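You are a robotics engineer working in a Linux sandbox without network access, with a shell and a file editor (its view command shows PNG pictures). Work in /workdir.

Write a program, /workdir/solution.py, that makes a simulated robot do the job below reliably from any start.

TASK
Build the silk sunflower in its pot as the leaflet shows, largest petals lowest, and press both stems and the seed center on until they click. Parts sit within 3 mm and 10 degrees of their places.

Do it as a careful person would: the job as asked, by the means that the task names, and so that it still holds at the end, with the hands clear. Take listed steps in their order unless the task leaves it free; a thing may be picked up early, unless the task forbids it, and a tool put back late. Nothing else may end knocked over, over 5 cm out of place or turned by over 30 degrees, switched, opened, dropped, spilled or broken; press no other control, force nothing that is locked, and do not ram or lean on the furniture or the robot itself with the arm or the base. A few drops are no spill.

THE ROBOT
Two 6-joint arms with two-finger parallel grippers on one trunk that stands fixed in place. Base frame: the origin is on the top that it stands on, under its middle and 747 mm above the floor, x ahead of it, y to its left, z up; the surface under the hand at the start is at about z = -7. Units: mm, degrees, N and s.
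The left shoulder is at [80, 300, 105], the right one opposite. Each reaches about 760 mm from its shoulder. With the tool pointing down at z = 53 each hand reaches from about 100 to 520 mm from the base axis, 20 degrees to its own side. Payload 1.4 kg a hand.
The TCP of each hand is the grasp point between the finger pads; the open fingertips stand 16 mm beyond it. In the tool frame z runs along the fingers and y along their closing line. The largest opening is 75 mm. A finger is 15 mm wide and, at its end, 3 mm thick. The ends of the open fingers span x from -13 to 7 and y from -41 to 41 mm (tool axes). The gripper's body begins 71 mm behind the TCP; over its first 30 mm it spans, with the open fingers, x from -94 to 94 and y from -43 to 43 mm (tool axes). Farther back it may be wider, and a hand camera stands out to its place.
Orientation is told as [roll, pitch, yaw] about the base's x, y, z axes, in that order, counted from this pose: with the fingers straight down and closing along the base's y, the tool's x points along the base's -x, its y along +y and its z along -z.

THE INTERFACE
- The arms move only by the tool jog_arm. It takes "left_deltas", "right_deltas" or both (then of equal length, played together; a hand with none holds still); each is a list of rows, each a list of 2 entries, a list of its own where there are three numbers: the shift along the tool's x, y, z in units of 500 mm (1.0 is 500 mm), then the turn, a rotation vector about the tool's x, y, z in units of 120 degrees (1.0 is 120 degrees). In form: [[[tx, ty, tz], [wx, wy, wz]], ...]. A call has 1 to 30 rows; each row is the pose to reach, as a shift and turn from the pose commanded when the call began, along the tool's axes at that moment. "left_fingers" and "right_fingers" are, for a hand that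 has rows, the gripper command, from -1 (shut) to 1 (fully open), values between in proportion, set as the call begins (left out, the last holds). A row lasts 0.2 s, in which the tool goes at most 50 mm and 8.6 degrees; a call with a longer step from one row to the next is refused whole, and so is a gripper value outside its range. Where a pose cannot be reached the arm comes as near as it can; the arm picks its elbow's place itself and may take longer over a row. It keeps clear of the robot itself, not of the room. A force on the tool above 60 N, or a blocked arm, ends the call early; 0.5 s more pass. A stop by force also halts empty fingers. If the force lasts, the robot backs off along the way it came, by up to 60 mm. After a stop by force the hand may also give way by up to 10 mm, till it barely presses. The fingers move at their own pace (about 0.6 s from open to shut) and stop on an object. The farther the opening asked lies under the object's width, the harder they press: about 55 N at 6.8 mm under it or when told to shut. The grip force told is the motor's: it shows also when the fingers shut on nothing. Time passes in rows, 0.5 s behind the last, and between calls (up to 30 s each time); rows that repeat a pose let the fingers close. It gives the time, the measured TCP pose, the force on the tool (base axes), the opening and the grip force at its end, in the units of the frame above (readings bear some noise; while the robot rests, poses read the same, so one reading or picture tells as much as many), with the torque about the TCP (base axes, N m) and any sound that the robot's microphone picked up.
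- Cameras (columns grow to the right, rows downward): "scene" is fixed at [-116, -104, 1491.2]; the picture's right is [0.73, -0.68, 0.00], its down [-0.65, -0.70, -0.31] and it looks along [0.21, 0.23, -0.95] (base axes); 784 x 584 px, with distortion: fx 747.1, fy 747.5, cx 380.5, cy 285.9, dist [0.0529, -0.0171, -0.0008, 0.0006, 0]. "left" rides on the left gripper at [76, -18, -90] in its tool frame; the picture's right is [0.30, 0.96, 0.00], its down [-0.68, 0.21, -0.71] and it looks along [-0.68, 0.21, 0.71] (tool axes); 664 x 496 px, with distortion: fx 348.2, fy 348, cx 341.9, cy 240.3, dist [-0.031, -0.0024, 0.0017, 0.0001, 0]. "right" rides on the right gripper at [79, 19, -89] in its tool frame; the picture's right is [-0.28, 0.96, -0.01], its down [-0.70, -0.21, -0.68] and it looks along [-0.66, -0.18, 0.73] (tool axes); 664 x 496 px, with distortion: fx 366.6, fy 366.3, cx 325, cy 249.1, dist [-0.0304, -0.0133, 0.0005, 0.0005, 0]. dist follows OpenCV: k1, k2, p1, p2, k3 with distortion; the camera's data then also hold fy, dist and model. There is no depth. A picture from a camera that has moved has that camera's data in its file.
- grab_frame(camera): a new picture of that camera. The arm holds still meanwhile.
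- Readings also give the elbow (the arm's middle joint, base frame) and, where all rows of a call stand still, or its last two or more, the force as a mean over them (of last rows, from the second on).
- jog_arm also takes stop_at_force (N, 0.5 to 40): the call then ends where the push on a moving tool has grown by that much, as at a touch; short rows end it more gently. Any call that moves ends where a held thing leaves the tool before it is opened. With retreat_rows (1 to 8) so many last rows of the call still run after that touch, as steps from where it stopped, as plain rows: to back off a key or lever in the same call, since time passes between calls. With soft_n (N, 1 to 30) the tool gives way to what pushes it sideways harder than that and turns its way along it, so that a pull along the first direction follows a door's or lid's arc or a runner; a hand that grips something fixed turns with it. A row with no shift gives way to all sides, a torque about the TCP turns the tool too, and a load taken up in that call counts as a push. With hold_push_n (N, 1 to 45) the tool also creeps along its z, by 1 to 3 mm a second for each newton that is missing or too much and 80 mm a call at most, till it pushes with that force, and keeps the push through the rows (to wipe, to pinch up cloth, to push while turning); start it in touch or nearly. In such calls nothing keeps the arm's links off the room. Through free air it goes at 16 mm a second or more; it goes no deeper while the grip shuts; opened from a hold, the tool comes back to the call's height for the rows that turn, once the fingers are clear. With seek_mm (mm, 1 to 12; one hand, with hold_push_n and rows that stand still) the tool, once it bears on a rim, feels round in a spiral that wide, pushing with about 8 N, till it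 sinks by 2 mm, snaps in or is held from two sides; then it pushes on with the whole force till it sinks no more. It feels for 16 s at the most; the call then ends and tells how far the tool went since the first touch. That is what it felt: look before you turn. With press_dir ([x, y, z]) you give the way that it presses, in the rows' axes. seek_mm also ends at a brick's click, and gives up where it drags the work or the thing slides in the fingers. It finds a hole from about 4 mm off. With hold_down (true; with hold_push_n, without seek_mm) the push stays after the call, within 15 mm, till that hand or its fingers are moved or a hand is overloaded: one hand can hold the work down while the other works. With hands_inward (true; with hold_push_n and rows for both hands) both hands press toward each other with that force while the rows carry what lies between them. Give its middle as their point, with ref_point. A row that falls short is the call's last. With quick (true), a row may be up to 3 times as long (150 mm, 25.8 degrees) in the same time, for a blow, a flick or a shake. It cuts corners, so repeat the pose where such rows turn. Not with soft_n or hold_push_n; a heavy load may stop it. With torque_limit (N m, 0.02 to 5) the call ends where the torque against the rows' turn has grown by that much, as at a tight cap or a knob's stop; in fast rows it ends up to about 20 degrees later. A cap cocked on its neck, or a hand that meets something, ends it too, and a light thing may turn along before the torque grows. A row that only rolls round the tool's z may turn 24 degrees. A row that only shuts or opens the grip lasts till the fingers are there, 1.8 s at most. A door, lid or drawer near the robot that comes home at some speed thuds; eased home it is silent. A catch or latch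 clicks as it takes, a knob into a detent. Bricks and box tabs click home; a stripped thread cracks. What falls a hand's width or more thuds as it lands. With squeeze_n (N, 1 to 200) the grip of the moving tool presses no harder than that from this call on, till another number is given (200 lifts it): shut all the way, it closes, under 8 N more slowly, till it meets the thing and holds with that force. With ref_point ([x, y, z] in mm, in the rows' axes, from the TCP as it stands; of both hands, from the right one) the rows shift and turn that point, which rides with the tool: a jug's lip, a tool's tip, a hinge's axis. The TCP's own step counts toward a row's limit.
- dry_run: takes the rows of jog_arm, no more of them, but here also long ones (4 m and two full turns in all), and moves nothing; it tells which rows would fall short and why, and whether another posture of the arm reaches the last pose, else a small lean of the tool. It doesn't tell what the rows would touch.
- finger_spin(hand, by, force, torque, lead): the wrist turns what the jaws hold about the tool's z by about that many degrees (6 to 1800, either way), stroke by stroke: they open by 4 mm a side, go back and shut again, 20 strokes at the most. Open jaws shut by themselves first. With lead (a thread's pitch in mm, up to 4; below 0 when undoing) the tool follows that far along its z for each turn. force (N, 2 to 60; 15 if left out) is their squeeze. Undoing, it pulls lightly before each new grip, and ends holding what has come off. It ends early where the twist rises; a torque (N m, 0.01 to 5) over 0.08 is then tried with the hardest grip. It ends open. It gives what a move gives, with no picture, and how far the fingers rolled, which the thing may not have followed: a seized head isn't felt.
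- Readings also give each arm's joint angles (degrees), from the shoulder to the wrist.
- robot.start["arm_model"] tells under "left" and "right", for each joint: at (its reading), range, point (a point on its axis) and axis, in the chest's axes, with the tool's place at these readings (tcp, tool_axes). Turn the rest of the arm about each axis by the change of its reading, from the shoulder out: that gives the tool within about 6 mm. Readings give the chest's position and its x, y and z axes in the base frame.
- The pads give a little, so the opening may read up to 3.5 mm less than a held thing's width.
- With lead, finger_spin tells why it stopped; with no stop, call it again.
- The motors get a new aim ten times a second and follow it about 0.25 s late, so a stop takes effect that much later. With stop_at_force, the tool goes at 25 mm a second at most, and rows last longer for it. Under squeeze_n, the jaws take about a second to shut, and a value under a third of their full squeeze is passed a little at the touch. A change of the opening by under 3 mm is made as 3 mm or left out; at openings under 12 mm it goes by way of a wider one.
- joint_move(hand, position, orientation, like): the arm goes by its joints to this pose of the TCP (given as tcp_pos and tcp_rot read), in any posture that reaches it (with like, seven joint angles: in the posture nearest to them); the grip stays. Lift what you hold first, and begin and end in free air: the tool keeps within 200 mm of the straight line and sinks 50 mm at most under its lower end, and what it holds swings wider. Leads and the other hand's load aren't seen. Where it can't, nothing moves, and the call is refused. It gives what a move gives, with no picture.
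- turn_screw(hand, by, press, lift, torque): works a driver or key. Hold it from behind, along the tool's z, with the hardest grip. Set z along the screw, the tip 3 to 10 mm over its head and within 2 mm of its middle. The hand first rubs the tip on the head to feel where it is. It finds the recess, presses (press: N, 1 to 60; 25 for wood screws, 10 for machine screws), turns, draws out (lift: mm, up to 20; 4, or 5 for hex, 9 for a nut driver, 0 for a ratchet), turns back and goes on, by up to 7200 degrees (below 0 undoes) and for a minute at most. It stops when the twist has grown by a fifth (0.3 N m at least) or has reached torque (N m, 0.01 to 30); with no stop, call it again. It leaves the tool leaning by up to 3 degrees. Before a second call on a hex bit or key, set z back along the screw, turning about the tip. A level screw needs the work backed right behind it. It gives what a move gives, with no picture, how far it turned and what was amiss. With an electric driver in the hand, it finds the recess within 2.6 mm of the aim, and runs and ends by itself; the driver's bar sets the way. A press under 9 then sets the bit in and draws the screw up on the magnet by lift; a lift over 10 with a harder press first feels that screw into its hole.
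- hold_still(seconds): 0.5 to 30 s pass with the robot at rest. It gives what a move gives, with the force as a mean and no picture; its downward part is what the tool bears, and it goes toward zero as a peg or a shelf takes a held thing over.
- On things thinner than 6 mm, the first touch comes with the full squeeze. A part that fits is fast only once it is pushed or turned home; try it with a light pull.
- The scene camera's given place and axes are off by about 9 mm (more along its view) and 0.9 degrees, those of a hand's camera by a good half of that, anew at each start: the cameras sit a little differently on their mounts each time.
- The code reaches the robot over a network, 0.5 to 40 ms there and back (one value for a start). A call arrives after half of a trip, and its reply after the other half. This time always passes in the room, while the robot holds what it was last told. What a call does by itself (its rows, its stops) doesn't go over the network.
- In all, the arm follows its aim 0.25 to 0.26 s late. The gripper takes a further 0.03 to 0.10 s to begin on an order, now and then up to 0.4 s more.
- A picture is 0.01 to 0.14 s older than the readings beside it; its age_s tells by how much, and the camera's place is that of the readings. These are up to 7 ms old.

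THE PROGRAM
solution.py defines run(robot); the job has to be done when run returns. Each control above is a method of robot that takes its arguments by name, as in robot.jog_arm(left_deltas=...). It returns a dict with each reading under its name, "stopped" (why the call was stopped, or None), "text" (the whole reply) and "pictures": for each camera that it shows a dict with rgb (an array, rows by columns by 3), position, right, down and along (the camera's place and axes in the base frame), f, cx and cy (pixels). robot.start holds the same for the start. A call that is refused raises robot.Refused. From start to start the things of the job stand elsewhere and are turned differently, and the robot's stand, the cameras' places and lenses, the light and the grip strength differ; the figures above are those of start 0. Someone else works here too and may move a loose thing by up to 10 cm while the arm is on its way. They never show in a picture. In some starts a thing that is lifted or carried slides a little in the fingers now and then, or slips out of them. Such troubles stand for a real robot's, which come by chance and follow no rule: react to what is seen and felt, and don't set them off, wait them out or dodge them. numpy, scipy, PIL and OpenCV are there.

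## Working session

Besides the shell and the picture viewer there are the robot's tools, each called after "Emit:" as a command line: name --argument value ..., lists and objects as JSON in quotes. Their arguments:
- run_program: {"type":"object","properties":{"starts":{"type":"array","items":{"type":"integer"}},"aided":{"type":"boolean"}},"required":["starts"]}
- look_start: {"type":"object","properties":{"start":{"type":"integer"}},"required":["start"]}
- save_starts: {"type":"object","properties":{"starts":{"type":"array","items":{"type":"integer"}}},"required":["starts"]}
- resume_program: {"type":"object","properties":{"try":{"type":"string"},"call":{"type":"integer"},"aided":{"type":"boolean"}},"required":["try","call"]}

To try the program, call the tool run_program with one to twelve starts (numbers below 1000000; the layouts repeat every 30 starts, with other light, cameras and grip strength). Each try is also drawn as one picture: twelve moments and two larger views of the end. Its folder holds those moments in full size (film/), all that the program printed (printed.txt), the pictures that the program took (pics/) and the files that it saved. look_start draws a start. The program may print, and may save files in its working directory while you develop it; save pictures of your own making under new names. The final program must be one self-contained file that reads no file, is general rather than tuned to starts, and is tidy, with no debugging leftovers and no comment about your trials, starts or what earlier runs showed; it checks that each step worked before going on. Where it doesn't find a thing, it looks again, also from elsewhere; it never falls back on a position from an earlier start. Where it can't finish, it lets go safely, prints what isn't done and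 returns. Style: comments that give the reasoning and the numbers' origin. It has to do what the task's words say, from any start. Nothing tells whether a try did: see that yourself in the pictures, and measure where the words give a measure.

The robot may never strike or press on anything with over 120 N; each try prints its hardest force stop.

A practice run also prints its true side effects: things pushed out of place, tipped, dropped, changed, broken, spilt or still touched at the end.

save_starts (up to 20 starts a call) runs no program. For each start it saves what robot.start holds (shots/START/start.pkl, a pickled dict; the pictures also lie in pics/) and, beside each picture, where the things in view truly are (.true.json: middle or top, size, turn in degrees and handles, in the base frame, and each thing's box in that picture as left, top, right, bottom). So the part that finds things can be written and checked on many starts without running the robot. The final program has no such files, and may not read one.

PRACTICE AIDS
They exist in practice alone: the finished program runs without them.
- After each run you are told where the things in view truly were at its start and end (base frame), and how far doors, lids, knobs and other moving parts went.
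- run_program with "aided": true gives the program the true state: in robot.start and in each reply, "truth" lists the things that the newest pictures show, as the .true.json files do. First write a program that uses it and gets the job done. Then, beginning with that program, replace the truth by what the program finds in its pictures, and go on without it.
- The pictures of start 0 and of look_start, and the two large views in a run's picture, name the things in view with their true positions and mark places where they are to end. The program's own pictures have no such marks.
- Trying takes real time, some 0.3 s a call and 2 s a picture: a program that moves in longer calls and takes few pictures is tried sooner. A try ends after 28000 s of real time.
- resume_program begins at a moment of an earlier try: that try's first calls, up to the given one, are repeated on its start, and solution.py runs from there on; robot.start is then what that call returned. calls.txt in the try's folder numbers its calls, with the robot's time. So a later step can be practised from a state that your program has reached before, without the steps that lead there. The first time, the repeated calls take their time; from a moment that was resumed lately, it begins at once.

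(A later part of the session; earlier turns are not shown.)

```bash
cd /workdir && cat dev/src/62_edges.py dev/src/64_parts.py dev/src/66_spot.py
```

```text
# ---------------------------------------------------------------------------------------------
# Measuring: a model's edges are drawn into the pictures and moved until they lie on real edges.
# ---------------------------------------------------------------------------------------------
# How much a colour looks like a kind of surface. Only differences across an edge are used, so
# the cameras' colour casts do not matter.
def green(c):
    return (2 * c[..., 1] - c[..., 0] - c[..., 2]) / (c.sum(-1) + 30) * 2


def pure_green(c):
    return (c[..., 1] - c[..., 0]) / (c.sum(-1) + 30) * 4


def red(c):
    return (c[..., 0] - c[..., 1]) / (c.sum(-1) + 30) * 2


def dark(c):
    return -np.log(c.sum(-1) + 30)


class Edges:
    """Points on a model's edges, with a direction that points outward in the picture.

    `tint` tells what the inner side should look like; None stands for any change of colour.
    """

    def __init__(self, points, tangents, outward, tint):
        self.points, self.tangents, self.outward, self.tint = points, tangents, outward, tint

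    def keep(self, chosen):
        return Edges(self.points[chosen], self.tangents[chosen], self.outward[chosen], self.tint)

    def drawn(self, view, p, R):
        """Pixels and their outward normals."""
        points = p + self.points @ R.T
        pixels = view.pixels(points)
        normals = unit(view.pixels(points + 0.2 * self.tangents @ R.T) - pixels)[:, ::-1] * [1, -1]
        side = ((view.pixels(points + 0.2 * self.outward @ R.T) - pixels) * normals).sum(1, keepdims=True)
        return pixels, normals * np.where(side < 0, -1, 1)


def colours_at(view, pixels):
    flat = pixels.reshape(len(pixels), -1, 2).astype(np.float32)
    return cv2.remap(view.smooth, flat, None, cv2.INTER_LINEAR,
                     borderMode=cv2.BORDER_REPLICATE).reshape(pixels.shape[:-1] + (3,))


def edge_strength(view, pixels, normals, tint):
    """From 0 to 1: how clear an edge of the right kind runs through these pixels."""
    inner, before, behind, outer = (colours_at(view, pixels + k * normals) for k in (-2.0, -0.8, 0.8, 2.0))
    step = norm(before - behind) / np.sqrt(before.mean(-1) + behind.mean(-1) + 30)
    strength = step / (step + 1.0)
    if tint is not None:
        strength = strength * np.clip((tint(inner) - tint(outer)) / 0.08, 0, 1)
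    return strength * view.inside(pixels, 3)


def best_shift(view, drawn, reach):
    """The shift of the whole drawing (pixels) that puts most of it on edges."""
    best = np.zeros(2)
    for spacing, count in ((2.0, int(reach / 2) + 1), (0.7, 3)):
        steps = np.arange(-count, count + 1) * spacing
        shifts = best + np.stack(np.meshgrid(steps, steps), -1).reshape(-1, 2)
        score = sum(edge_strength(view, pixels[::2, None] + shifts, normals[::2, None], tint).sum(0)
                    for pixels, normals, tint in drawn)
        best = shifts[np.argmax(score * (1 - 0.1 * (norm(shifts) / reach) ** 2))]
    return best


def nearest_edges(view, pixels, normals, tint, reach):
    """For each point: the way along its normal to the edge (pixels), and that edge's strength."""
    steps = np.arange(-reach - 0.5, reach + 0.6, 0.5)
    spots = pixels[:, None] + steps[:, None] * normals[:, None]
    along = normals[:, None, ::-1] * [1, -1]
    strength = np.mean([edge_strength(view, spots + k * along, normals[:, None], tint) for k in (-1, 0, 1)], 0)
    peaks = strength[:, 1:-1] * (strength[:, 1:-1] >= np.maximum(strength[:, :-2], strength[:, 2:]))
    peak = (peaks * (1 - 0.3 * (steps[1:-1] / reach) ** 2)).argmax(1)
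    a, b, c = (strength[np.arange(len(peak)), peak + k] for k in range(3))
    fine = np.clip(0.5 * (a - c) / np.minimum(a - 2 * b + c, -1e-6), -1, 1)
    return steps[peak + 1] + 0.5 * fine, peaks[np.arange(len(peak)), peak]


class Fit:
    """Where a model was found: place, axes and size, and the share and number of its edge points seen."""

    def __init__(self, p, R, scale, shares=(0.0,), hits=0):
        self.p, self.R, self.scale, self.shares, self.hits = p, R, scale, shares, hits
        self.share = min(shares)


def fit_model(model, views, p, R, scale, spread, search=0.0, slack=0.35, about=None):
    """Fit a model's pose to all views at once.

    `spread` is how far the guess may be off: three shifts (mm), three turns about its own axes
    (degrees), and the scale. `about` gives another pivot for the turns and other axes for the shifts.
    `search` (mm) first slides the drawing over each picture.
    `slack` (mm) is how far each picture may be off on its own, for the play in the gears.
    """
    pivot, axes = about or (p, np.eye(3))

    def pose(x):
        turned = R @ turn(x[3:6])
        return pivot + axes @ x[:3] + turned @ R.T @ (p - pivot), turned * (scale + x[6])

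    # Behind the pose come, for each view: its shift, and how much blur swells or shrinks things.
    zooms = [view.zoom(p) for view in views]
    spreads = np.r_[np.maximum(spread, 1e-4), np.ravel([[slack * z + 1e-3] * 2 + [0.3] * 2 for z in zooms])]
    x = np.zeros(len(spreads))
    for reach in (4.0, 3.0, 2.0, 2.0, 1.5):
        rows, misfits, weights, shares, hits = [], [], [], [], 0
        here = pose(x)
        for k, view in enumerate(views):
            groups = [edges.keep(view.shows(here[0] + edges.points @ here[1].T))
                      for edges in model.edges(np.linalg.solve(here[1], view.place - here[0]))]
            groups = [edges for edges in groups if len(edges.points)]
            drawn = [(*edges.drawn(view, *here), edges.tint) for edges in groups]
            own = slice(7 + 4 * k, 11 + 4 * k)
            shift = best_shift(view, drawn, search * zooms[k]) if search and drawn else x[own][:2]
            seen = []
            for edges, (pixels, normals, tint) in zip(groups, drawn):
                way, strength = nearest_edges(view, pixels + shift, normals, tint, reach)
                slope = np.zeros((len(way), len(x)))
                for i in range(7):
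                    nudged = pose(x + 1e-3 * np.eye(len(x))[i])
                    slope[:, i] = ((view.pixels(nudged[0] + edges.points @ nudged[1].T) - pixels) * normals).sum(1) * 1e3
                slope[:, own] = np.c_[normals, np.tile([tint is dark, tint is not dark], (len(way), 1))]
                misfit = way + normals @ shift - slope[:, own] @ x[own]
                rows.append(slope)
                misfits.append(misfit)
                weights.append(np.clip((strength - 0.15) / 0.35, 0, 1))
                seen.append((strength > 0.25) & (np.abs(misfit) < 0.9))
            shares.append(sum(map(np.sum, seen)) / max(sum(map(len, seen)), 30))
            hits += sum(map(np.sum, seen))
        if not rows:
            return Fit(p, R, scale)
        slope, misfit, weight = np.vstack(rows), np.concatenate(misfits), np.concatenate(weights)
        change, tolerance = np.zeros(len(x)), np.geomspace(30 if search else reach, 0.35 * reach, 6)
        for limit in tolerance:
            # Neighbouring points share their errors, so each counts as good to about a pixel.
            w = weight / (1 + ((misfit - slope @ change) / limit) ** 2) ** 2
            normal = slope.T @ (w[:, None] * slope) + np.diag(spreads ** -2.0)
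            change = np.linalg.solve(normal, slope.T @ (w * misfit) - x / spreads ** 2)
        x, search = x + change, 0.0
    DEBUG.update(fitx=x)
    return Fit(pose(x)[0], R @ turn(x[3:6]), scale + x[6], shares, hits)


class Round:
    """A turned part: its profile as (radius, height) from the middle of its top, downward."""

    def __init__(self, profile, tint, rims=(), lowest=-np.inf, spacing=1.0):
        self.profile, self.tint, self.spacing = np.array(profile, float), tint, spacing
        self.rims = rims  # circles on its top: radius, height, tint of the inner side, arc (degrees)
        self.lowest = lowest  # the outline is not looked for below this height

    def above(self, lowest):
        return Round(self.profile, self.tint, self.rims, max(lowest, self.lowest), self.spacing)

    def covers(self, eye, points):
        """Whether the lines from the eye through the points meet the part."""
        tall = np.diff(self.profile[:, 1]) < 0
        (r0, z0), (r1, z1) = self.profile[:-1][tall].T, self.profile[1:][tall].T
        rays = points - eye
        run = rays[:, None, :2] / np.where(np.abs(rays[:, 2]) < 1e-3, 1e-3, rays[:, 2])[:, None, None]
        start, change = eye[:2] + run * (z0 - eye[2])[:, None], run * (z1 - z0)[:, None]
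        a, b = (change ** 2).sum(2) - (r1 - r0) ** 2, (start * change).sum(2) - r0 * (r1 - r0)
        c, u = (start ** 2).sum(2) - r0 ** 2, np.clip(-b / np.maximum(a, 1e-9), 0, 1)
        return (np.minimum(np.minimum(c, a + 2 * b + c), (a * u + 2 * b) * u + c) < 0).any(1)

    def circle(self, eye, radius, z, arc=(0, 180)):
        angles = np.linspace(-180, 180, max(int(6.3 * radius / self.spacing), 30), endpoint=False)
        angles = angles[(np.abs(angles) >= arc[0]) & (np.abs(angles) <= arc[1])] + bearing_of(eye)
        return radius * level(angles) + z * UP, level(angles + 90), level(angles)

    def edges(self, eye):
        parts = [self.circle(eye, r, z)[:2] for r, z in self.profile]
        for (r0, z0), (r1, z1) in zip(self.profile, self.profile[1:]):
            if z0 - z1 > 3:
                cosine = (r0 + (r1 - r0) * (eye[2] - z0) / (z1 - z0)) / max(norm(eye[:2]), 1e-3)
                shares = np.linspace(0, 1, int((z0 - z1) / self.spacing) + 2)[1:-1, None]
                for sign in (1, -1) if abs(cosine) < 1 else ():
                    out = level(bearing_of(eye) + sign * np.degrees(np.arccos(cosine)))
                    top, bottom = r0 * out + z0 * UP, r1 * out + z1 * UP
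                    parts.append((top + shares * (bottom - top), np.tile(unit(bottom - top), (len(shares), 1))))
        points, tangents = (np.vstack(column) for column in zip(*parts))
        across = unit(np.cross(tangents, points - eye))
        one, other = self.covers(eye, points + 0.1 * across), self.covers(eye, points - 0.1 * across)
        outline = Edges(points, tangents, np.where(one[:, None], -across, across), self.tint)
        return ([outline.keep((one != other) & (points[:, 2] > self.lowest))]
                + [Edges(*self.circle(eye, r, z, arc), tint) for r, z, tint, arc in self.rims if eye[2] > z + 5])


# ---------------------------------------------------------------------------------------------
# The parts. Sizes were measured in close pictures and hold for a pot 100 mm wide; the whole kit
# is scaled by one factor, which is measured on the pot. A part's frame has its origin in the
# middle of its top (of the collar or hub, where it has one).
# ---------------------------------------------------------------------------------------------
class Kind:
    def __init__(self, name, model, tall, length, body, width=0.0, depth=0.0, grips=None, marks=None,
                 hanging=None, lifted_model=None):
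        self.name, self.model = name, model
        self.lifted_model = lifted_model or model  # what can be relied on in the fingers or on the flower
        self.tall = tall  # its top over the table, as it waits
        self.length = length  # from its top to its bottom, along its axis
        self.body = np.array(body, float)  # upright cylinders round it: x, y, radius, low, high
        self.hanging = np.array(hanging or body, float)  # the same once it is lifted: petals droop
        self.width, self.depth = width, depth  # where it is gripped: diameter, and fingertips below its top
        self.grips = grips  # allowed bearings of the fingers against its own x; None if it is round
        self.marks = marks  # points on it and beside it that tell which way it faces
        self.reach = (norm(self.body[:, :2]) + self.body[:, 2]).max()


def marks_along(points, aside):
    """Points on a part (weight 1) and beside it (weight -1), for both its mirror halves."""
    on = np.array(points, float)
    return np.vstack([np.c_[on, np.ones(len(on))], np.c_[on + aside, -np.ones(len(on))]])


ROUND, NEAR_SIDE, FAR_SIDE = (0, 180), (0, 65), (110, 180)
HUB_BODY = [0, 0, 12, -10, 0]


def sleeve(radius, bore, length, tint, sunk=0.0):
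    """A collar or a hub; `sunk` is how far the mouth of its bore lies under its outer rim."""
    return Round([(radius, 0), (radius, -length)], tint,
                 [(bore, -sunk, dark, ROUND), (radius, 0, None, NEAR_SIDE)], spacing=0.7)


def petal_ring(size, tall, radius, *hanging):
    return Kind(size + " petal ring", sleeve(11.4, 4.1, 9.8, None, 0.2), tall, 10.0,
                [HUB_BODY, [0, 0, radius, -tall, -4]], 22.8, 7.0, hanging=[HUB_BODY, *hanging],
                lifted_model=sleeve(11.5, 4.1, 9.8, None, 0.6).above(-5))


POT = Kind("pot", Round([(50, 0), (50, -12)], None, [(46, 0, green, NEAR_SIDE), (45.7, -3, green, FAR_SIDE),
                                                     (10.1, -0.2, pure_green, ROUND)], -6, 2.0),
           66.7, 66.7, [[0, 0, 50, -66.7, 0]])
# The stems are gripped just over their shoulders, so that they cannot slide up under the press.
LOWER = Kind("lower stem", Round([(2.5, 0), (3.8, -2), (3.8, -13.6), (5.65, -15.6), (5.65, -61), (8.5, -61),
                                  (8.5, -67), (4.7, -67), (4.7, -93), (3.2, -95.3)], green),
             101.0, 95.3, [[0, 0, 8.5, -95.3, 0]], 11.3, 58.0)
UPPER = Kind("upper stem", Round([(2.5, 0), (3.7, -2), (3.7, -54), (7.6, -54), (7.6, -90)], green),
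             95.7, 90.0, [[0, 0, 7.6, -90, 0]], 7.4, 51.0)
# The bow's x runs along the loop that is on the right when its tails point at the viewer. It is
# gripped between the loops and well above the tails, in whose fork a fingertip would catch.
BOW_COLLAR = sleeve(11.2, 6.05, 14.95, red)
BOW = Kind("bow", BOW_COLLAR, 15.0, 15.0, [[0, -6, 45, -15, 0]], 22.4, 5.0, [-10, 0, 10, 170, 180, 190],
           np.vstack([marks_along([[s * (3 + 19 * u), -11 - 30 * u, -10 - 4.5 * u] for u in np.linspace(0.3, 0.9, 7)]
                                  + [[s * x, 0, -8] for x in (15, 18, 42)], [side * 7, side * s * 6, 0])
                      for s in (1, -1) for side in (1, -1)]), lifted_model=BOW_COLLAR.above(-7))
LEAF = Kind("leaf", sleeve(11.2, 6.05, 14.95, green), 15.0, 15.0,
            [[0, 0, 12, -15, 0], [48, 0, 28, -15, 0], [75, 0, 17, -15, -4]],
            22.4, 11.0, [k + half for half in (0, 180) for k in range(-40, 41, 10)],
            np.vstack([marks_along([[x, s * (y - 3), z] for x, y, z in ((35, 23, -5), (40, 25.5, -5), (46, 26.5, -5.5),
                                                                       (53, 25, -6.5), (60, 22, -7.5), (68, 17.5, -9),
                                                                       (75, 13, -11), (83, 7, -13))], [0, s * 6, 0])
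                       for s in (1, -1)]))
CALYX = Kind("calyx", sleeve(11.4, 4.1, 9.8, None).above(-5), 9.8, 10.0, [HUB_BODY, [0, 0, 43, -10, -4]], 22.8, 6.0,
             hanging=[HUB_BODY, [0, 0, 43, -18, -4]])
LARGE = petal_ring("large", 12.6, 74, [0, 0, 40, -22, -4], [0, 0, 68, -50, -20])
MIDDLE = petal_ring("middle", 13.1, 63, [0, 0, 38, -22, -4], [0, 0, 58, -44, -16])
SMALL = petal_ring("small", 11.7, 50, [0, 0, 49, -26, -4])
SEED = Kind("seed center", Round([(15.3, 0), (21.2, -2), (24.4, -6.5), (24.7, -19.9)], dark, spacing=1.5),
            20.0, 20.0, [[0, 0, 25, -20, 0]], 49.4, 15.0)
BLOCK = Kind("stem block", None, 34.0, 34.0, [[0, 0, 66, -34, 0]])
BLOCK_HALF, STEM_HOLES = np.array([62.0, 28.5, 17.0]), np.array([[33.4, 0, 0], [-33.4, 0, 0]])
STEMS, RINGS = (LOWER, UPPER), (LARGE, MIDDLE, SMALL)
# The leaflet's steps. Its pictures show the lower leaf 10 degrees from the bow's right loop and
# the upper leaf over the left loop.
ORDER = [POT, LOWER, BOW, LEAF, LEAF, UPPER, CALYX, LARGE, MIDDLE, SMALL, SEED]
LEAF_TURNS = (10.0, 180.0)


class Thing:
    """A part and where it is, in the base frame or in a tool frame."""

    def __init__(self, kind, p, R, scale, lifted=False):
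        self.kind, self.p, self.R, self.scale = kind, p, R, scale
        self.body, self.model = (kind.hanging, kind.lifted_model) if lifted else (kind.body, kind.model)
        self.shown = kind.tall - 35.0 if kind in STEMS else kind.length + 1  # how much of it is in sight
        self.lean = 1.5 if kind in STEMS + RINGS else 0.4  # how far off upright it may stand, degrees
        self.doubt = 0.0  # how far from here it has to be looked for, if it fell or was not seen, mm

    def moved(self, p, R):
        """The thing as it is carried, seen from a frame in which its present frame has the pose p, R."""
        return Thing(self.kind, p + R @ self.p, R @ self.R, self.scale, lifted=True)

    @property
    def facing(self):
        return bearing_of(self.R[:, 0])

    @property
    def middle(self):
        """The middle of its outline, on the base frame's floor."""
        return at_height(self.p + self.R[:, :2] @ self.kind.body[:, :2].mean(0), 0.0)

    def on_axis(self, below):
        return self.p - below * self.scale * self.R[:, 2]

    def solids(self):
        if self.kind is BLOCK:
            return [Box(self.on_axis(BLOCK_HALF[2]), self.R, BLOCK_HALF * self.scale + [3, 3, 0])]
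        return [Post(self.p + self.R @ [x, y, 0], radius, self.p[2] + low, self.p[2] + high)
                for x, y, radius, low, high in self.body * self.scale]

    def balls(self):
        balls = []
        for x, y, radius, low, high in self.body * self.scale:
            size = min(radius, 9.0)
            for z in np.linspace(low + size, high - size, int((high - low) / 12)) if high - low > 24 else [(low + high) / 2]:
                for out in np.arange(radius - size, -0.1, -2 * size):
                    balls += [[*(np.array([x, y, z]) + out * level(a)), size]
                              for a in np.linspace(0, 360, int(3 * out / size) + 1, endpoint=False)]
        balls = np.array(balls)
        return np.c_[self.p + balls[:, :3] @ self.R.T, balls[:, 3]]




# ---------------------------------------------------------------------------------------------
# Spotting: a picture is laid flat on the table, and each part's outline is tried on its colour.
# ---------------------------------------------------------------------------------------------
CELL, FINE = 10.0, 2.5  # mm; what is hidden is worked out on the coarse map, shapes on the fine one
MAP = np.stack(np.meshgrid(np.arange(-150, 801, CELL), np.arange(-1000, 1001, CELL), [0.0], indexing="ij"), -1)[:, :, 0]


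def disc(radius, x=0.0):
    return x, 0, x, 0, radius


# For each colour: hue and saturation (with the table as grey), the heights between which it is
# seen, the overlap that a true match has, and the outlines of the things of that colour as
# strokes: from x, y to x, y, and half the width.
COLOURS = [((56, 88), (0.28, 0.85), (63.5,), 0.89, {POT: (disc(45.5),)}),
           ((12, 46), (0.22, 0.72), (3.0, 32.0), 0.72, {BLOCK: tuple((-48, y, 48, y, 14.5) for y in (-14, 0, 14))}),
           ((2, 46), (0.3, 0.85), (2.0, 14.0), 0.92, {SEED: (disc(24.5),)}),
           ((28, 58), (0.72, 1.0), (4.0,), 0.94, {LARGE: (disc(67),), MIDDLE: (disc(56.5),), SMALL: (disc(45.5),)}),
           ((-28, 11), (0.36, 1.0), (7.0,), 0.62,
            {BOW: (disc(14), (-36, 0, 36, 0, 11), (0, 0, 20, -34, 6), (0, 0, -20, -34, 6))}),
           ((88, 155), (0.26, 1.0), (7.0,), 0.82,
            {CALYX: (disc(38),), LEAF: (disc(13), (0, 0, 85, 0, 6), disc(26, 47), disc(19, 62), disc(12, 74))})]
LOOK_ALIKE = {kind: set(kinds) for kinds in [STEMS] + [colour[-1] for colour in COLOURS] for kind in kinds}


def grey_of(views):
    """The colour that a camera gives the grey table: the brighter half of what lies between the arms."""
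    cells = MAP[25:55:2, 70:131:2].reshape(-1, 3)
    colours = np.vstack([colours_at(view, view.pixels(cells))[view.shows(cells)] for view in views])
    return np.median(colours[colours.min(1) >= np.median(colours.min(1))], 0)


def in_sight(eye, points, solids):
    """Whether no solid stands between the eye and points on the table; flat things do not count."""
    sight = (eye - points)[..., None, :]
    passing = points[..., None, :] + np.minimum(np.arange(0.0, 480, 16), norm(sight))[..., None] * unit(sight)
    return np.all((distance_to(solids, passing) > 7) | (passing[..., 2] < points[..., None, 2] + 26), -1)


def finer(coarse):
    return cv2.resize(coarse.astype(np.float32), None, fx=CELL / FINE, fy=CELL / FINE)


def colour_map(view, mask, heights, solids):
    """Fine maps of where the colour is, and of where it could have been seen."""
    on, seen = 1.0, 1.0
    for z in heights:
        points = MAP + z * UP
        pixels, shown = view.pixels(points), view.shows(points) & (unit(view.place - points)[..., 2] > 0.2)
        coloured = cv2.remap(mask, finer(pixels), None, cv2.INTER_LINEAR) > 0.5
        near = shown & ndimage.maximum_filter(coloured[2::4, 2::4], 13)
        for cells in np.array_split(np.argwhere(near), near.sum() // 1000 + 1):
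            shown[tuple(cells.T)] = in_sight(view.place, points[tuple(cells.T)], solids)
        on, seen = on * coloured, seen * (finer(shown) > 0.99)
    # Closing fills the gaps between the sepals, in the bow's loops and behind the stems.
    on = cv2.morphologyEx(np.float32(on * seen), cv2.MORPH_CLOSE, cv2.getStructuringElement(cv2.MORPH_ELLIPSE, (5, 5)))
    return np.float32(on * seen), np.float32(seen)


@lru_cache(maxsize=1000)
def stencils(strokes, facing, scale):
    """An outline's inside and a band round it, on the fine map, with the origin in the middle."""
    strokes = np.array(strokes, float) * scale
    steps = np.arange(-44, 45) * FINE
    points = np.stack(np.meshgrid(steps, steps, indexing="ij"), -1) @ turn([0, 0, facing])[:2, :2]
    start, run = strokes[:, :2], strokes[:, 2:4] - strokes[:, :2]
    off = points[:, :, None] - start
    along = np.clip((off * run).sum(-1) / ((run ** 2).sum(1) + 1e-9), 0, 1)
    out = (norm(off - along[..., None] * run) - strokes[:, 4]).min(-1)
    return np.float32(out <= 0), np.float32((out > 0) & (out < 14))


def matches(on, seen, strokes, scale):
    """The best places of one outline on a piece of the map: cell, facing, overlap, share in sight."""
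    facings = np.arange(0.0, 360, 6) if len(strokes) > 1 else np.zeros(1)
    overlaps, wholes = [], []
    for facing in facings:
        inside, band = stencils(strokes, facing, scale)
        hit, spill, shown, around = (cv2.filter2D(a, -1, b, borderType=cv2.BORDER_CONSTANT)
                                     for a in (on, seen) for b in (inside, band))
        overlaps.append(hit / (0.3 * inside.sum() + 0.7 * shown + spill))
        wholes.append((shown + around) / (inside.sum() + band.sum()))
    overlap, turned = np.max(overlaps, 0), np.argmax(overlaps, 0)
    return [(np.array([i, j]), facings[turned[i, j]], overlap[i, j], wholes[turned[i, j]][i, j])
            for i, j in np.argwhere((overlap > 0.35) & (overlap == ndimage.maximum_filter(overlap, 15)))]


class Sighting:
    """A thing in one picture: its overlap against a true match's, and the share of it in sight."""

    def __init__(self, thing, score, whole):
        self.thing, self.score, self.whole = thing, score, whole


def spot(view, grey, table, scale, solids):
    """What a picture seems to show, the best match first."""
    hue, saturation, _ = cv2.split(cv2.cvtColor(view.smooth / np.float32(grey), cv2.COLOR_RGB2HSV))
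    found = []
    for (first, last), (pale, full), heights, usual, outlines in COLOURS:
        mask = np.float32(((hue - first) % 360 < last - first) & (saturation > pale) & (saturation <= full))
        on, seen = colour_map(view, mask, table + scale * np.array(heights), solids)
        for patch in ndimage.find_objects(ndimage.label(cv2.blur(on, (15, 15)) > 0.25)[0]):
            window = tuple(slice(max(s.start - 24, 0), s.stop + 24) for s in patch)
            for kind, strokes in outlines.items():
                for cell, facing, overlap, whole in matches(on[window], seen[window], strokes, scale):
                    place = MAP[0, 0, :2] + FINE * (cell + [s.start for s in window] + 0.5) - CELL / 2
                    thing = Thing(kind, at_height(place, table + scale * kind.tall), turn([0, 0, facing]), scale)
                    found.append(Sighting(thing, overlap / usual, whole))
    kept = []  # outlines compete for a place
    for match in sorted(found, key=lambda match: -match.score):
        if match.score > 0.6 and all(norm(match.thing.middle - other.thing.middle) > 55 for other in kept):
            kept.append(match)
    return kept
```

```bash
cd /workdir && cat dev/src/70_rig.py dev/src/72_look.py dev/src/74_survey.py
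```

```text
class Rig:
    """Both arms and what is known of the table."""

    def __init__(self, robot):
        self.robot, self.rng = robot, np.random.default_rng(0)
        self.table, self.scale = -7.0, 1.0  # until the pot is measured
        self.headroom = 0.0  # how high over the table the arms stay while things on it are unknown
        self.wall = 0.0  # how far to the left the room is known to be free
        self.fixed = {}  # solids to keep clear of, by name
        self.loose = []  # the things that wait on the table
        self.flower = []  # the pot and the parts on it, from the bottom up
        self.hints = []  # things that were glimpsed, to be looked at better when they are needed
        self.places = [foot_of(side) for side in SIDES.values()]  # points known to be on the table
        self.grey = {}  # the table's colour by arm; None stands for the scene camera
        self.unchecked = []  # the part that has yet to be inspected: as it should sit, and as it was left
        self.fallen = set()  # kinds of parts that have slipped out of the fingers
        self.jams = self.corrections = 0  # of the present part
        self.faults = []  # what could not be set right
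        self.facing, self.planned = 0.0, False  # the bearing of the bow's right loop, and whether it is chosen
        self.clicks = 0  # heard since the present part came over its peg
        self.working = None
        self.arms = [Arm(self, name) for name in SIDES]

    def listen(self, reply):
        heard = reply["text"].partition("heard:")[2]
        self.clicks += "snap" in heard or "click" in heard
        return reply

    def note(self, reply):
        for arm in self.arms:
            arm.note(reply)
        return self.listen(reply)

    def picture(self, camera):
        return self.listen(self.robot.grab_frame(camera=camera))["pictures"][camera]

    def other(self, arm):
        return self.arms[1 - self.arms.index(arm)]

    def retire(self, arm):
        if norm((arm.q - arm.rest) * JOINT_STRIDE) > 50:
            self.working = arm
            arm.travel(arm.rest, margin=35)

    def use(self, arm):
        """One arm works at a time; the other one rests."""
        self.retire(self.other(arm))
        self.working = arm
        return arm

    def widen(self, wall):
        self.wall = max(self.wall, wall)
        for arm in self.arms:
            arm.choose_rest()

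    def solids(self, arm=None, without=()):
        """What stands in an arm's way, or will once it is that arm's turn."""
        solids = STAND + list(self.fixed.values())
        if arm is not None:
            other = self.other(arm)
            middles, radii = other.balls(other.q if arm is self.working else other.rest)
            solids = solids + [Balls(middles, radii + 12)]
        things = self.loose + self.flower + self.unchecked
        return solids + [solid for thing in things if thing not in without for solid in thing.solids()]

    def bounds(self, handled=()):
        """The table and the wall. A part that is handled tells best how low the table lies under it."""
        table = min([self.table + self.headroom] + [thing.p[2] - thing.kind.tall * thing.scale for thing in handled])
        return [Plane(UP, table), Plane([0, -1, 0], -self.wall)]

    def waiting(self, kind):
        return [thing for thing in self.loose if thing.kind is kind]


# ---------------------------------------------------------------------------------------------
# Close looks
# ---------------------------------------------------------------------------------------------
# A part in plain sight shows over 80 % of its edges, one on the flower over 50, a wrong place about 25.
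GOOD_SHARE, FAIR_SHARE = 0.6, 0.48


class Missing(Trouble):
    """A thing is not where it was thought to be."""

    def __init__(self, thing):
        super().__init__("the %s is not where it was" % thing.kind.name)
        self.thing = thing


def in_frame(arm, local, margin):
    """Whether the hand's camera shows points of the tool frame, `margin` mm clear of the fingers."""
    eye, axes = arm.mount
    seen = (local - eye) @ axes
    shown = np.all(np.abs(seen[..., :2]) < [0.82, 0.61] * seen[..., 2:], -1)
    shown[shown] = ~behind_fingers(eye, local[shown], FULL_OPENING if arm.held is None else arm.width, margin)
    return shown


def view_posture(arm, middle, size, distance, elevation, before=(), without=(), also=None):
    """A posture whose camera has a free sight of a point, from another side than the views `before`.

    `size` is how far the sight has to be free to its sides and up and down; `also` are points
    that had better be in the picture too.
    """
    rng, count, (eye, axes) = arm.rig.rng, 4000, arm.mount
    load, solids = arm.load(), arm.rig.solids(arm, without)
    for stretch in (1.2, 1.2, 1.6, 2.0, 2.0, 2.5):
        yaws = arm.heading(middle) + rng.uniform(-110, 110, count)
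        R = tool_axes(yaws, rng.uniform(-15, 55, count))
        flat = rng.uniform([-0.8, -0.6], [0.8, 0.4], (count, 2))
        away = distance * rng.uniform(0.9, 1.0 + rng.uniform(0, stretch, count))
        p = middle - (R @ (eye + away[:, None] * unit(np.c_[flat, np.ones(count)]) @ axes.T)[..., None])[..., 0]
        q, room = arm.solve(p, R)
        places = p + R @ eye
        across = unit(np.cross(middle - places, UP))
        keys = middle + np.stack([a * size[0] * across + b * size[1] * UP
                                  for b in (0, 1, -1) for a in (0, 1, -1)], 1)
        local = (keys - p[:, None]) @ R
        slope = np.degrees(np.arcsin(unit(places - middle)[:, 2]))
        score = (-3 * away / distance - np.abs(slope - elevation) / 15 - norm(flat) + 4 * steady(arm.side, q)
                 - np.abs(yaws - arm.heading(middle)) / 90 - norm((q - arm.q) * JOINT_STRIDE) / 500)
        if also is not None:
            score += 3 * in_frame(arm, (also - p[:, None]) @ R, 3.0).mean(1)
        if before:
            apart = np.array([norm(unit(places - middle) - unit(view.place - middle)) for view in before]).min(0)
            score += 6 * np.minimum(apart, 0.8)
        best = np.flatnonzero((room > 4) & (slope > 3) & in_frame(arm, local, 3.0).all(1))
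        best = best[np.argsort(-score[best])]
        for first in range(0, len(best), 40):
            chunk = best[first:first + 40]
            free = arm.gaps(q[chunk], arm.hand(FULL_OPENING if arm.held is None else 0.0)) > 16
            rays = unit(local[chunk] - eye)
            past = norm(np.cross(rays[:, :, None], load[:, :3] - eye)) - load[:, 3]
            free &= np.all((past > 0) | (rays @ (load[:, :3] - eye).T < 0), (1, 2))
            shares = np.linspace(0.05, 0.95, 19)[:, None, None]
            sight = keys[chunk][:, None, :3] * (1 - shares) + places[chunk][:, None, None] * shares
            free &= distance_to(solids, sight).min((1, 2)) > 0
            if free.any():
                return q[chunk[free.argmax()]]
    raise Trouble("no place to look from")


def look_at(arm, *where, **more):
    arm.travel(view_posture(arm, *where, **more), FULL_OPENING if arm.held is None else None)
    return arm.look()


def fit_thing(thing, views, search, sizing=False):
    spread = [max(search / 3, 5.0)] * 2 + [12.0 if thing.kind in RINGS else 5.0, thing.lean, thing.lean, 0, 0.02 * sizing]
    model, upright = thing.model.above(-thing.shown), turn([0, 0, thing.facing])
    return max((fit_model(model, views, thing.p, upright, scale, spread, search)
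                for scale in (np.arange(0.93, 1.09, 0.015) if sizing else [thing.scale])), key=lambda fit: sum(fit.shares))


def facing_in(thing, views, around=180.0):
    """The turn about its axis (degrees) that best lays a leaf's or the bow's marks on its colour."""
    turns = np.arange(-around, around + 0.5, 1.0)
    marks = thing.kind.marks
    points = thing.p + thing.scale * marks[:, :3] @ (thing.R @ turn(np.multiply.outer(turns, UP))).transpose(0, 2, 1)
    score = -1e-3 * np.abs(turns)
    for view in views:
        coloured = np.clip(thing.kind.model.tint(colours_at(view, view.pixels(points))) / 0.15 - 0.7, 0, 1)
        score = score + ((coloured - 0.5) * view.shows(points) * marks[:, 3]).sum(1)
    return turns[np.argmax(ndimage.gaussian_filter1d(score, 2.5))]


def measure(arm, thing, count=2, sizing=False):
    """Look at a thing from `count` sides and put it where the pictures show it; gives those pictures.

    Pictures of the peg also take in the part that has just been put on it.
    """
    kind, beside, on_table = thing.kind, arm.rig.unchecked, thing in arm.rig.loose
    half = min(thing.shown + 8 * bool(beside), 60.0) / 2 if kind is not POT else 4.0
    wide = max(45.0 if kind is POT else 26.0 if kind is SEED else 14.0, 0.7 * thing.doubt)
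    distance = max(165.0 if kind is POT else 140.0, 2.4 * thing.doubt)
    elevation = 45.0 if kind not in STEMS else 38.0 if beside else 25.0
    marked, tried, good = (beside or [thing])[0], [], []
    while len(good) < count:
        if len(tried) - len(good) >= (2 if on_table and not good else 3):
            raise Missing(thing)
        marks = None if marked.kind.marks is None else marked.p + marked.kind.marks[::5, :3] @ marked.R.T
        tried.append(look_at(arm, thing.on_axis(half), (wide, half + 3), distance, elevation, tried, [thing, *beside], marks))
        fit = fit_thing(thing, good + tried[-1:], 8.0 + thing.doubt / 4 if good else max(thing.doubt, 18.0), sizing)
        if fit.share > (GOOD_SHARE if on_table or thing.doubt else FAIR_SHARE) and (on_table or sizing or abs(fit.p[2] - thing.p[2]) < 9):
            good.append(tried[-1])
            for other in arm.rig.flower + beside if not on_table else []:  # the flower moves as one
                other.p = other.p + (fit.p - thing.p) * (other is not thing)
            thing.p, thing.R, thing.scale = fit.p, fit.R, fit.scale
    if thing.doubt:
        thing.doubt = 0.0
        return measure(arm, thing)
    if kind.marks is not None:
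        thing.R = thing.R @ turn([0, 0, facing_in(thing, good)])
    return good


# ---------------------------------------------------------------------------------------------
# Looking the table over from above
# ---------------------------------------------------------------------------------------------
def high_postures(arm):
    """Many safe postures well over the table, with their tool poses."""
    rng, count = arm.rig.rng, 6000
    headings = rng.uniform(-105, 105, count)
    p = arm.foot + level(headings) * rng.uniform(130, 450, (count, 1)) + rng.uniform(150, 350, (count, 1)) * UP
    R = tool_axes(headings + rng.uniform(-100, 100, count), rng.uniform(-25, 50, count))
    R = R @ turn(rng.uniform([-20, 0, -30], [20, 0, 30], (count, 3)))
    q, room = arm.solve(p, R)
    good = np.flatnonzero((room > 6) & upright_enough(q) & steady(arm.side, q))
    good = good[np.concatenate([arm.gaps(q[chunk], arm.hand(FULL_OPENING)) > 38 for chunk in np.array_split(good, 10)])]
    if not len(good):
        raise Trouble("no room over the table for the %s arm" % arm.name)
    return q[good], p[good], R[good]


def varied_views(arm, middle, count):
    """Pictures that all look toward one place, with the joints as different as can be."""
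    q, p, R = high_postures(arm)
    toward = (unit(middle - p - R @ arm.mount[0]) * (R @ arm.mount[1][:, 2])).sum(1)
    q, chosen = q[np.argsort(-np.minimum(toward, np.cos(np.radians(33))), kind="stable")[:6 * count]], [0]
    while len(chosen) < count:
        chosen.append(norm(q[:, None] - q[chosen]).min(1).argmax())
    views = []
    while chosen:
        arm.travel(q[chosen.pop(norm((q[chosen] - arm.q) * JOINT_STRIDE).argmin())], FULL_OPENING, margin=35)
        views.append(arm.look())
    return views


def leaflet_box(specks, rng):
    """The leaflet's printed face holds most of the specks. Its bare rim is 25 mm wide, its prop 165 deep."""
    near = specks[np.all((specks > [280, -900, 25]) & (specks < [1000, 900, 330]), 1)]
    if len(near) < 60:
        raise Trouble("the leaflet was not seen")
    a, b, c = near[rng.integers(len(near), size=(3, 300))]
    normals = np.cross(b - a, c - a)
    on = np.abs(near @ normals.T - (a * normals).sum(1)) < 4 * norm(normals)
    face = near[on[:, on.sum(0).argmax()]]
    inward = np.linalg.svd(face - face.mean(0), full_matrices=False)[2][2]
    inward *= np.sign(inward[0])
    across = unit(np.cross(UP, inward))
    axes = np.stack([inward, across, np.cross(inward, across)], 1)
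    low, high = np.sort(face @ axes, 0)[[1, -2]] + [[0, -38, -150], [165, 38, 22]]
    return Box(axes @ (low + high) / 2, axes, (high - low) / 2)


def first_look(rig):
    """Calibrate the arms, find the leaflet and take hints from the scene camera.

    Nothing is known yet, so the table counts as full: things up to 115 mm high anywhere, the
    leaflet leaning back from about the hands' starting line, and the wall just beside the left
    arm's foot plate.
    """
    rig.headroom = 122.0
    scenes = [View(rig.robot.start["pictures"]["scene"])]
    rig.fixed = {"leaflet": Box([600, -145, 55], turn([0, 22, 0]), [185, 605, 165]),
                 "scene camera": Balls(scenes[0].place[None], np.array([90.0]))}
    middles, radii = rig.arms[0].balls(rig.arms[0].q)
    rig.widen(max(440.0, (middles[:, 1] + radii).max() + 10))
    for arm in rig.arms:
        p, _ = arm.pose
        arm.line(p - 60 * level(arm.heading(p)) + 50 * UP, tool_axes(arm.heading(p), 10))
        rig.retire(arm)
    views = []
    for count in (16, 10, 10):
        for arm in rig.arms:
            scenes.append(View(rig.picture("scene")))
            views += varied_views(rig.use(arm), np.array([570.0, -70, 120]), count)
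        try:
            rig.fixed["leaflet"] = leaflet_box(calibrate(rig.arms, views), rig.rng)
            break
        except Trouble as trouble:
            print("More pictures are needed:", trouble)
    else:
        raise Trouble("the arms could not be calibrated")
    scenes.append(View(rig.picture("scene")))
    rig.grey = {arm: grey_of([view for view in views + scenes if view.arm is arm]) for arm in (*rig.arms, None)}
    for scene in scenes:
        take_in(rig, scene, [])


def overview(rig, points, weights):
    """A picture from above of as many of the points as can be, and how well it shows each (0 to 1)."""
    choices = []
    for arm in rig.arms:
        q, p, R = (column[:700] for column in high_postures(arm))
        places = (p + R @ arm.mount[0])[:, None]
        # Near and steep is best.
        sight = (in_frame(arm, (points - p[:, None]) @ R, 6.0) * unit(places - points)[..., 2] ** 2
                 * np.minimum(380 / norm(places - points), 1))
        for k in np.argsort(-sight @ weights)[:max(1500 // len(points), 5)]:
            clear = sight[k] * in_sight(places[k], points, rig.solids(arm))
            choices.append((clear @ weights * (1.15 if arm is rig.working else 1), arm, q[k], clear))
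    _, arm, q, clear = max(choices, key=lambda choice: choice[0])
    rig.use(arm).travel(q, FULL_OPENING, margin=35)
    return arm.look(), clear


def lacking(rig, kinds):
    known = [thing.kind for thing in rig.loose + rig.flower]
    return {kind for kind in kinds if known.count(kind) < kinds.count(kind)}


def on_its_petals(ring):
    """A ring that has hung in the fingers comes to rest with its hub up to 25 mm higher than it lay."""
    ring.p, ring.doubt, ring.lean = ring.p + 12 * UP, 30.0, 6.0
    return ring


def take_in(rig, view, kinds):
    """Note what a picture shows: sure things of the kinds that are asked for, and hints.

    The scene camera's place is off by centimetres, and seen aslant a part's height stretches its
    outline; so only a hand camera's steep view of a whole thing is sure.
    """
    hints = []
    for match in spot(view, rig.grey[view.arm], rig.table, rig.scale, rig.solids(view.arm)):
        thing, kind = match.thing, match.thing.kind
        if view.arm is not None and match.score > (0.86 if kind in (SEED, BLOCK) else 0.7):
            rig.widen(thing.p[1] + kind.reach + 30)  # the room goes on that far at least
        if any(norm(thing.middle - other.middle) < 30 for other in rig.loose if other.kind in LOOK_ALIKE[kind]):
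            continue
        sure = view.arm is not None and unit(view.place - thing.p)[2] > 0.66 and match.whole > 0.85
        fallen = lacking(rig, kinds) & rig.fallen & LOOK_ALIKE[kind]
        if kind in RINGS and fallen:  # it may stand on its drooped petals, which hides its size
            kind = fallen.pop()
            thing = on_its_petals(Thing(kind, thing.p, thing.R, thing.scale))
        elif match.score < (0.78 if kind in fallen else 0.86):
            sure = False
        if not sure or kind not in lacking(rig, kinds):
            hints.append(thing)
            continue
        rig.places.append(thing.middle)
        (rig.flower if kind is POT else rig.loose).append(thing)
        if kind is BLOCK:
            rig.loose += [stem_in(thing, hole, LOWER) for hole in STEM_HOLES]  # until they are told apart
    rig.hints = hints + rig.hints


def search(rig, kinds):
    """Look until things of all these kinds are known: where there are hints, else all over the table."""
    around = np.array([radius * level(a) for radius in (25, 70, 115) for a in range(0, 360, 45)])
    cells = MAP[::7, ::7].reshape(-1, 3)
    cells = cells[np.min([norm(cells - arm.foot) for arm in rig.arms], 0) < 700]
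    seen, tried = np.zeros(len(cells)), []
    for _ in range(50):
        wanted = lacking(rig, kinds)
        if not wanted:
            return

        def news(hint):
            """How far a hint lies from the known things that it could be; less after each look at it."""
            alike = [norm(hint.middle - thing.middle) for thing in rig.loose if thing.kind in LOOK_ALIKE[hint.kind]]
            looks = sum(norm(hint.middle - place) < 40 for place in tried)
            return min(alike + [130.0]) * 0.4 ** looks * bool(LOOK_ALIKE[hint.kind] & wanted)

        if max(map(news, rig.hints), default=0) < 35:
            take_in(rig, View(rig.picture("scene")), kinds)
        hint = max(rig.hints, key=news, default=None)
        if hint is not None and news(hint) >= 35:
            tried.append(hint.middle)
            view, _ = overview(rig, at_height(hint.middle, hint.p[2]) + around, np.repeat([3.0, 3.0, 1.0], 8))
        else:
            view, clear = overview(rig, cells, np.exp(-4 * seen))
            seen += clear
            tried = tried[1:]  # in time, each hint gets another look
        take_in(rig, view, kinds)
    raise Lost("not found: " + ", ".join(kind.name for kind in lacking(rig, kinds)))


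def stem_in(block, hole, kind):
    return Thing(kind, block.p + block.scale * (block.R @ hole + (kind.tall - BLOCK.tall) * UP), np.eye(3), block.scale)


def nearest_arm(rig, thing):
    """The arm that has a thing nearest to the middle of its reach."""
    return rig.use(min(rig.arms, key=lambda arm: abs(norm(thing.middle - arm.foot) - 330)))


def tell_stems(rig, block):
    """See which of the stems that still wait stands in which hole."""
    arm, guessed = nearest_arm(rig, block), [thing for thing in rig.loose if thing.kind in STEMS]
    kinds = [kind for kind in ORDER[len(rig.flower):] if kind in STEMS]
    ways = [[stem_in(block, hole, kind) for hole, kind in zip(holes, kinds)] for holes in (STEM_HOLES, STEM_HOLES[::-1])]
    views, scores = [], np.zeros(2)
    while len(views) < 2 or np.ptp(scores) < 0.3:
        if len(views) == 4:
            raise Missing(block)
        views.append(look_at(arm, block.p + 32 * UP, (42.0, 34.0), 190.0, 30.0, views, guessed))
        scores += [np.mean([fit_thing(stem, views[-1:], 10.0).share for stem in way]) for way in ways]
    rig.loose = [thing for thing in rig.loose if thing not in guessed] + ways[scores.argmax()]


def take_stock(rig):
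    """Find whatever is still needed and not known. The tall things come first, for the arms' sake."""
    needed = [kind for kind in ORDER if kind not in STEMS]
    new_block = not rig.waiting(BLOCK) and UPPER in ORDER[len(rig.flower):]
    if not rig.flower:
        search(rig, [POT, BLOCK])
        rig.headroom = 25.0
        pot, block = rig.flower[0], rig.waiting(BLOCK)[0]
        measure(nearest_arm(rig, pot), pot, 3, sizing=True)
        rig.scale, rig.table = pot.scale, pot.p[2] - POT.tall * pot.scale
        block.scale, block.p[2], new_block = rig.scale, rig.table + BLOCK.tall * rig.scale, True
    search(rig, needed + [BLOCK] * new_block)
    rig.headroom, rig.hints = 0.0, []
    if new_block:
        tell_stems(rig, rig.waiting(BLOCK)[0])
```

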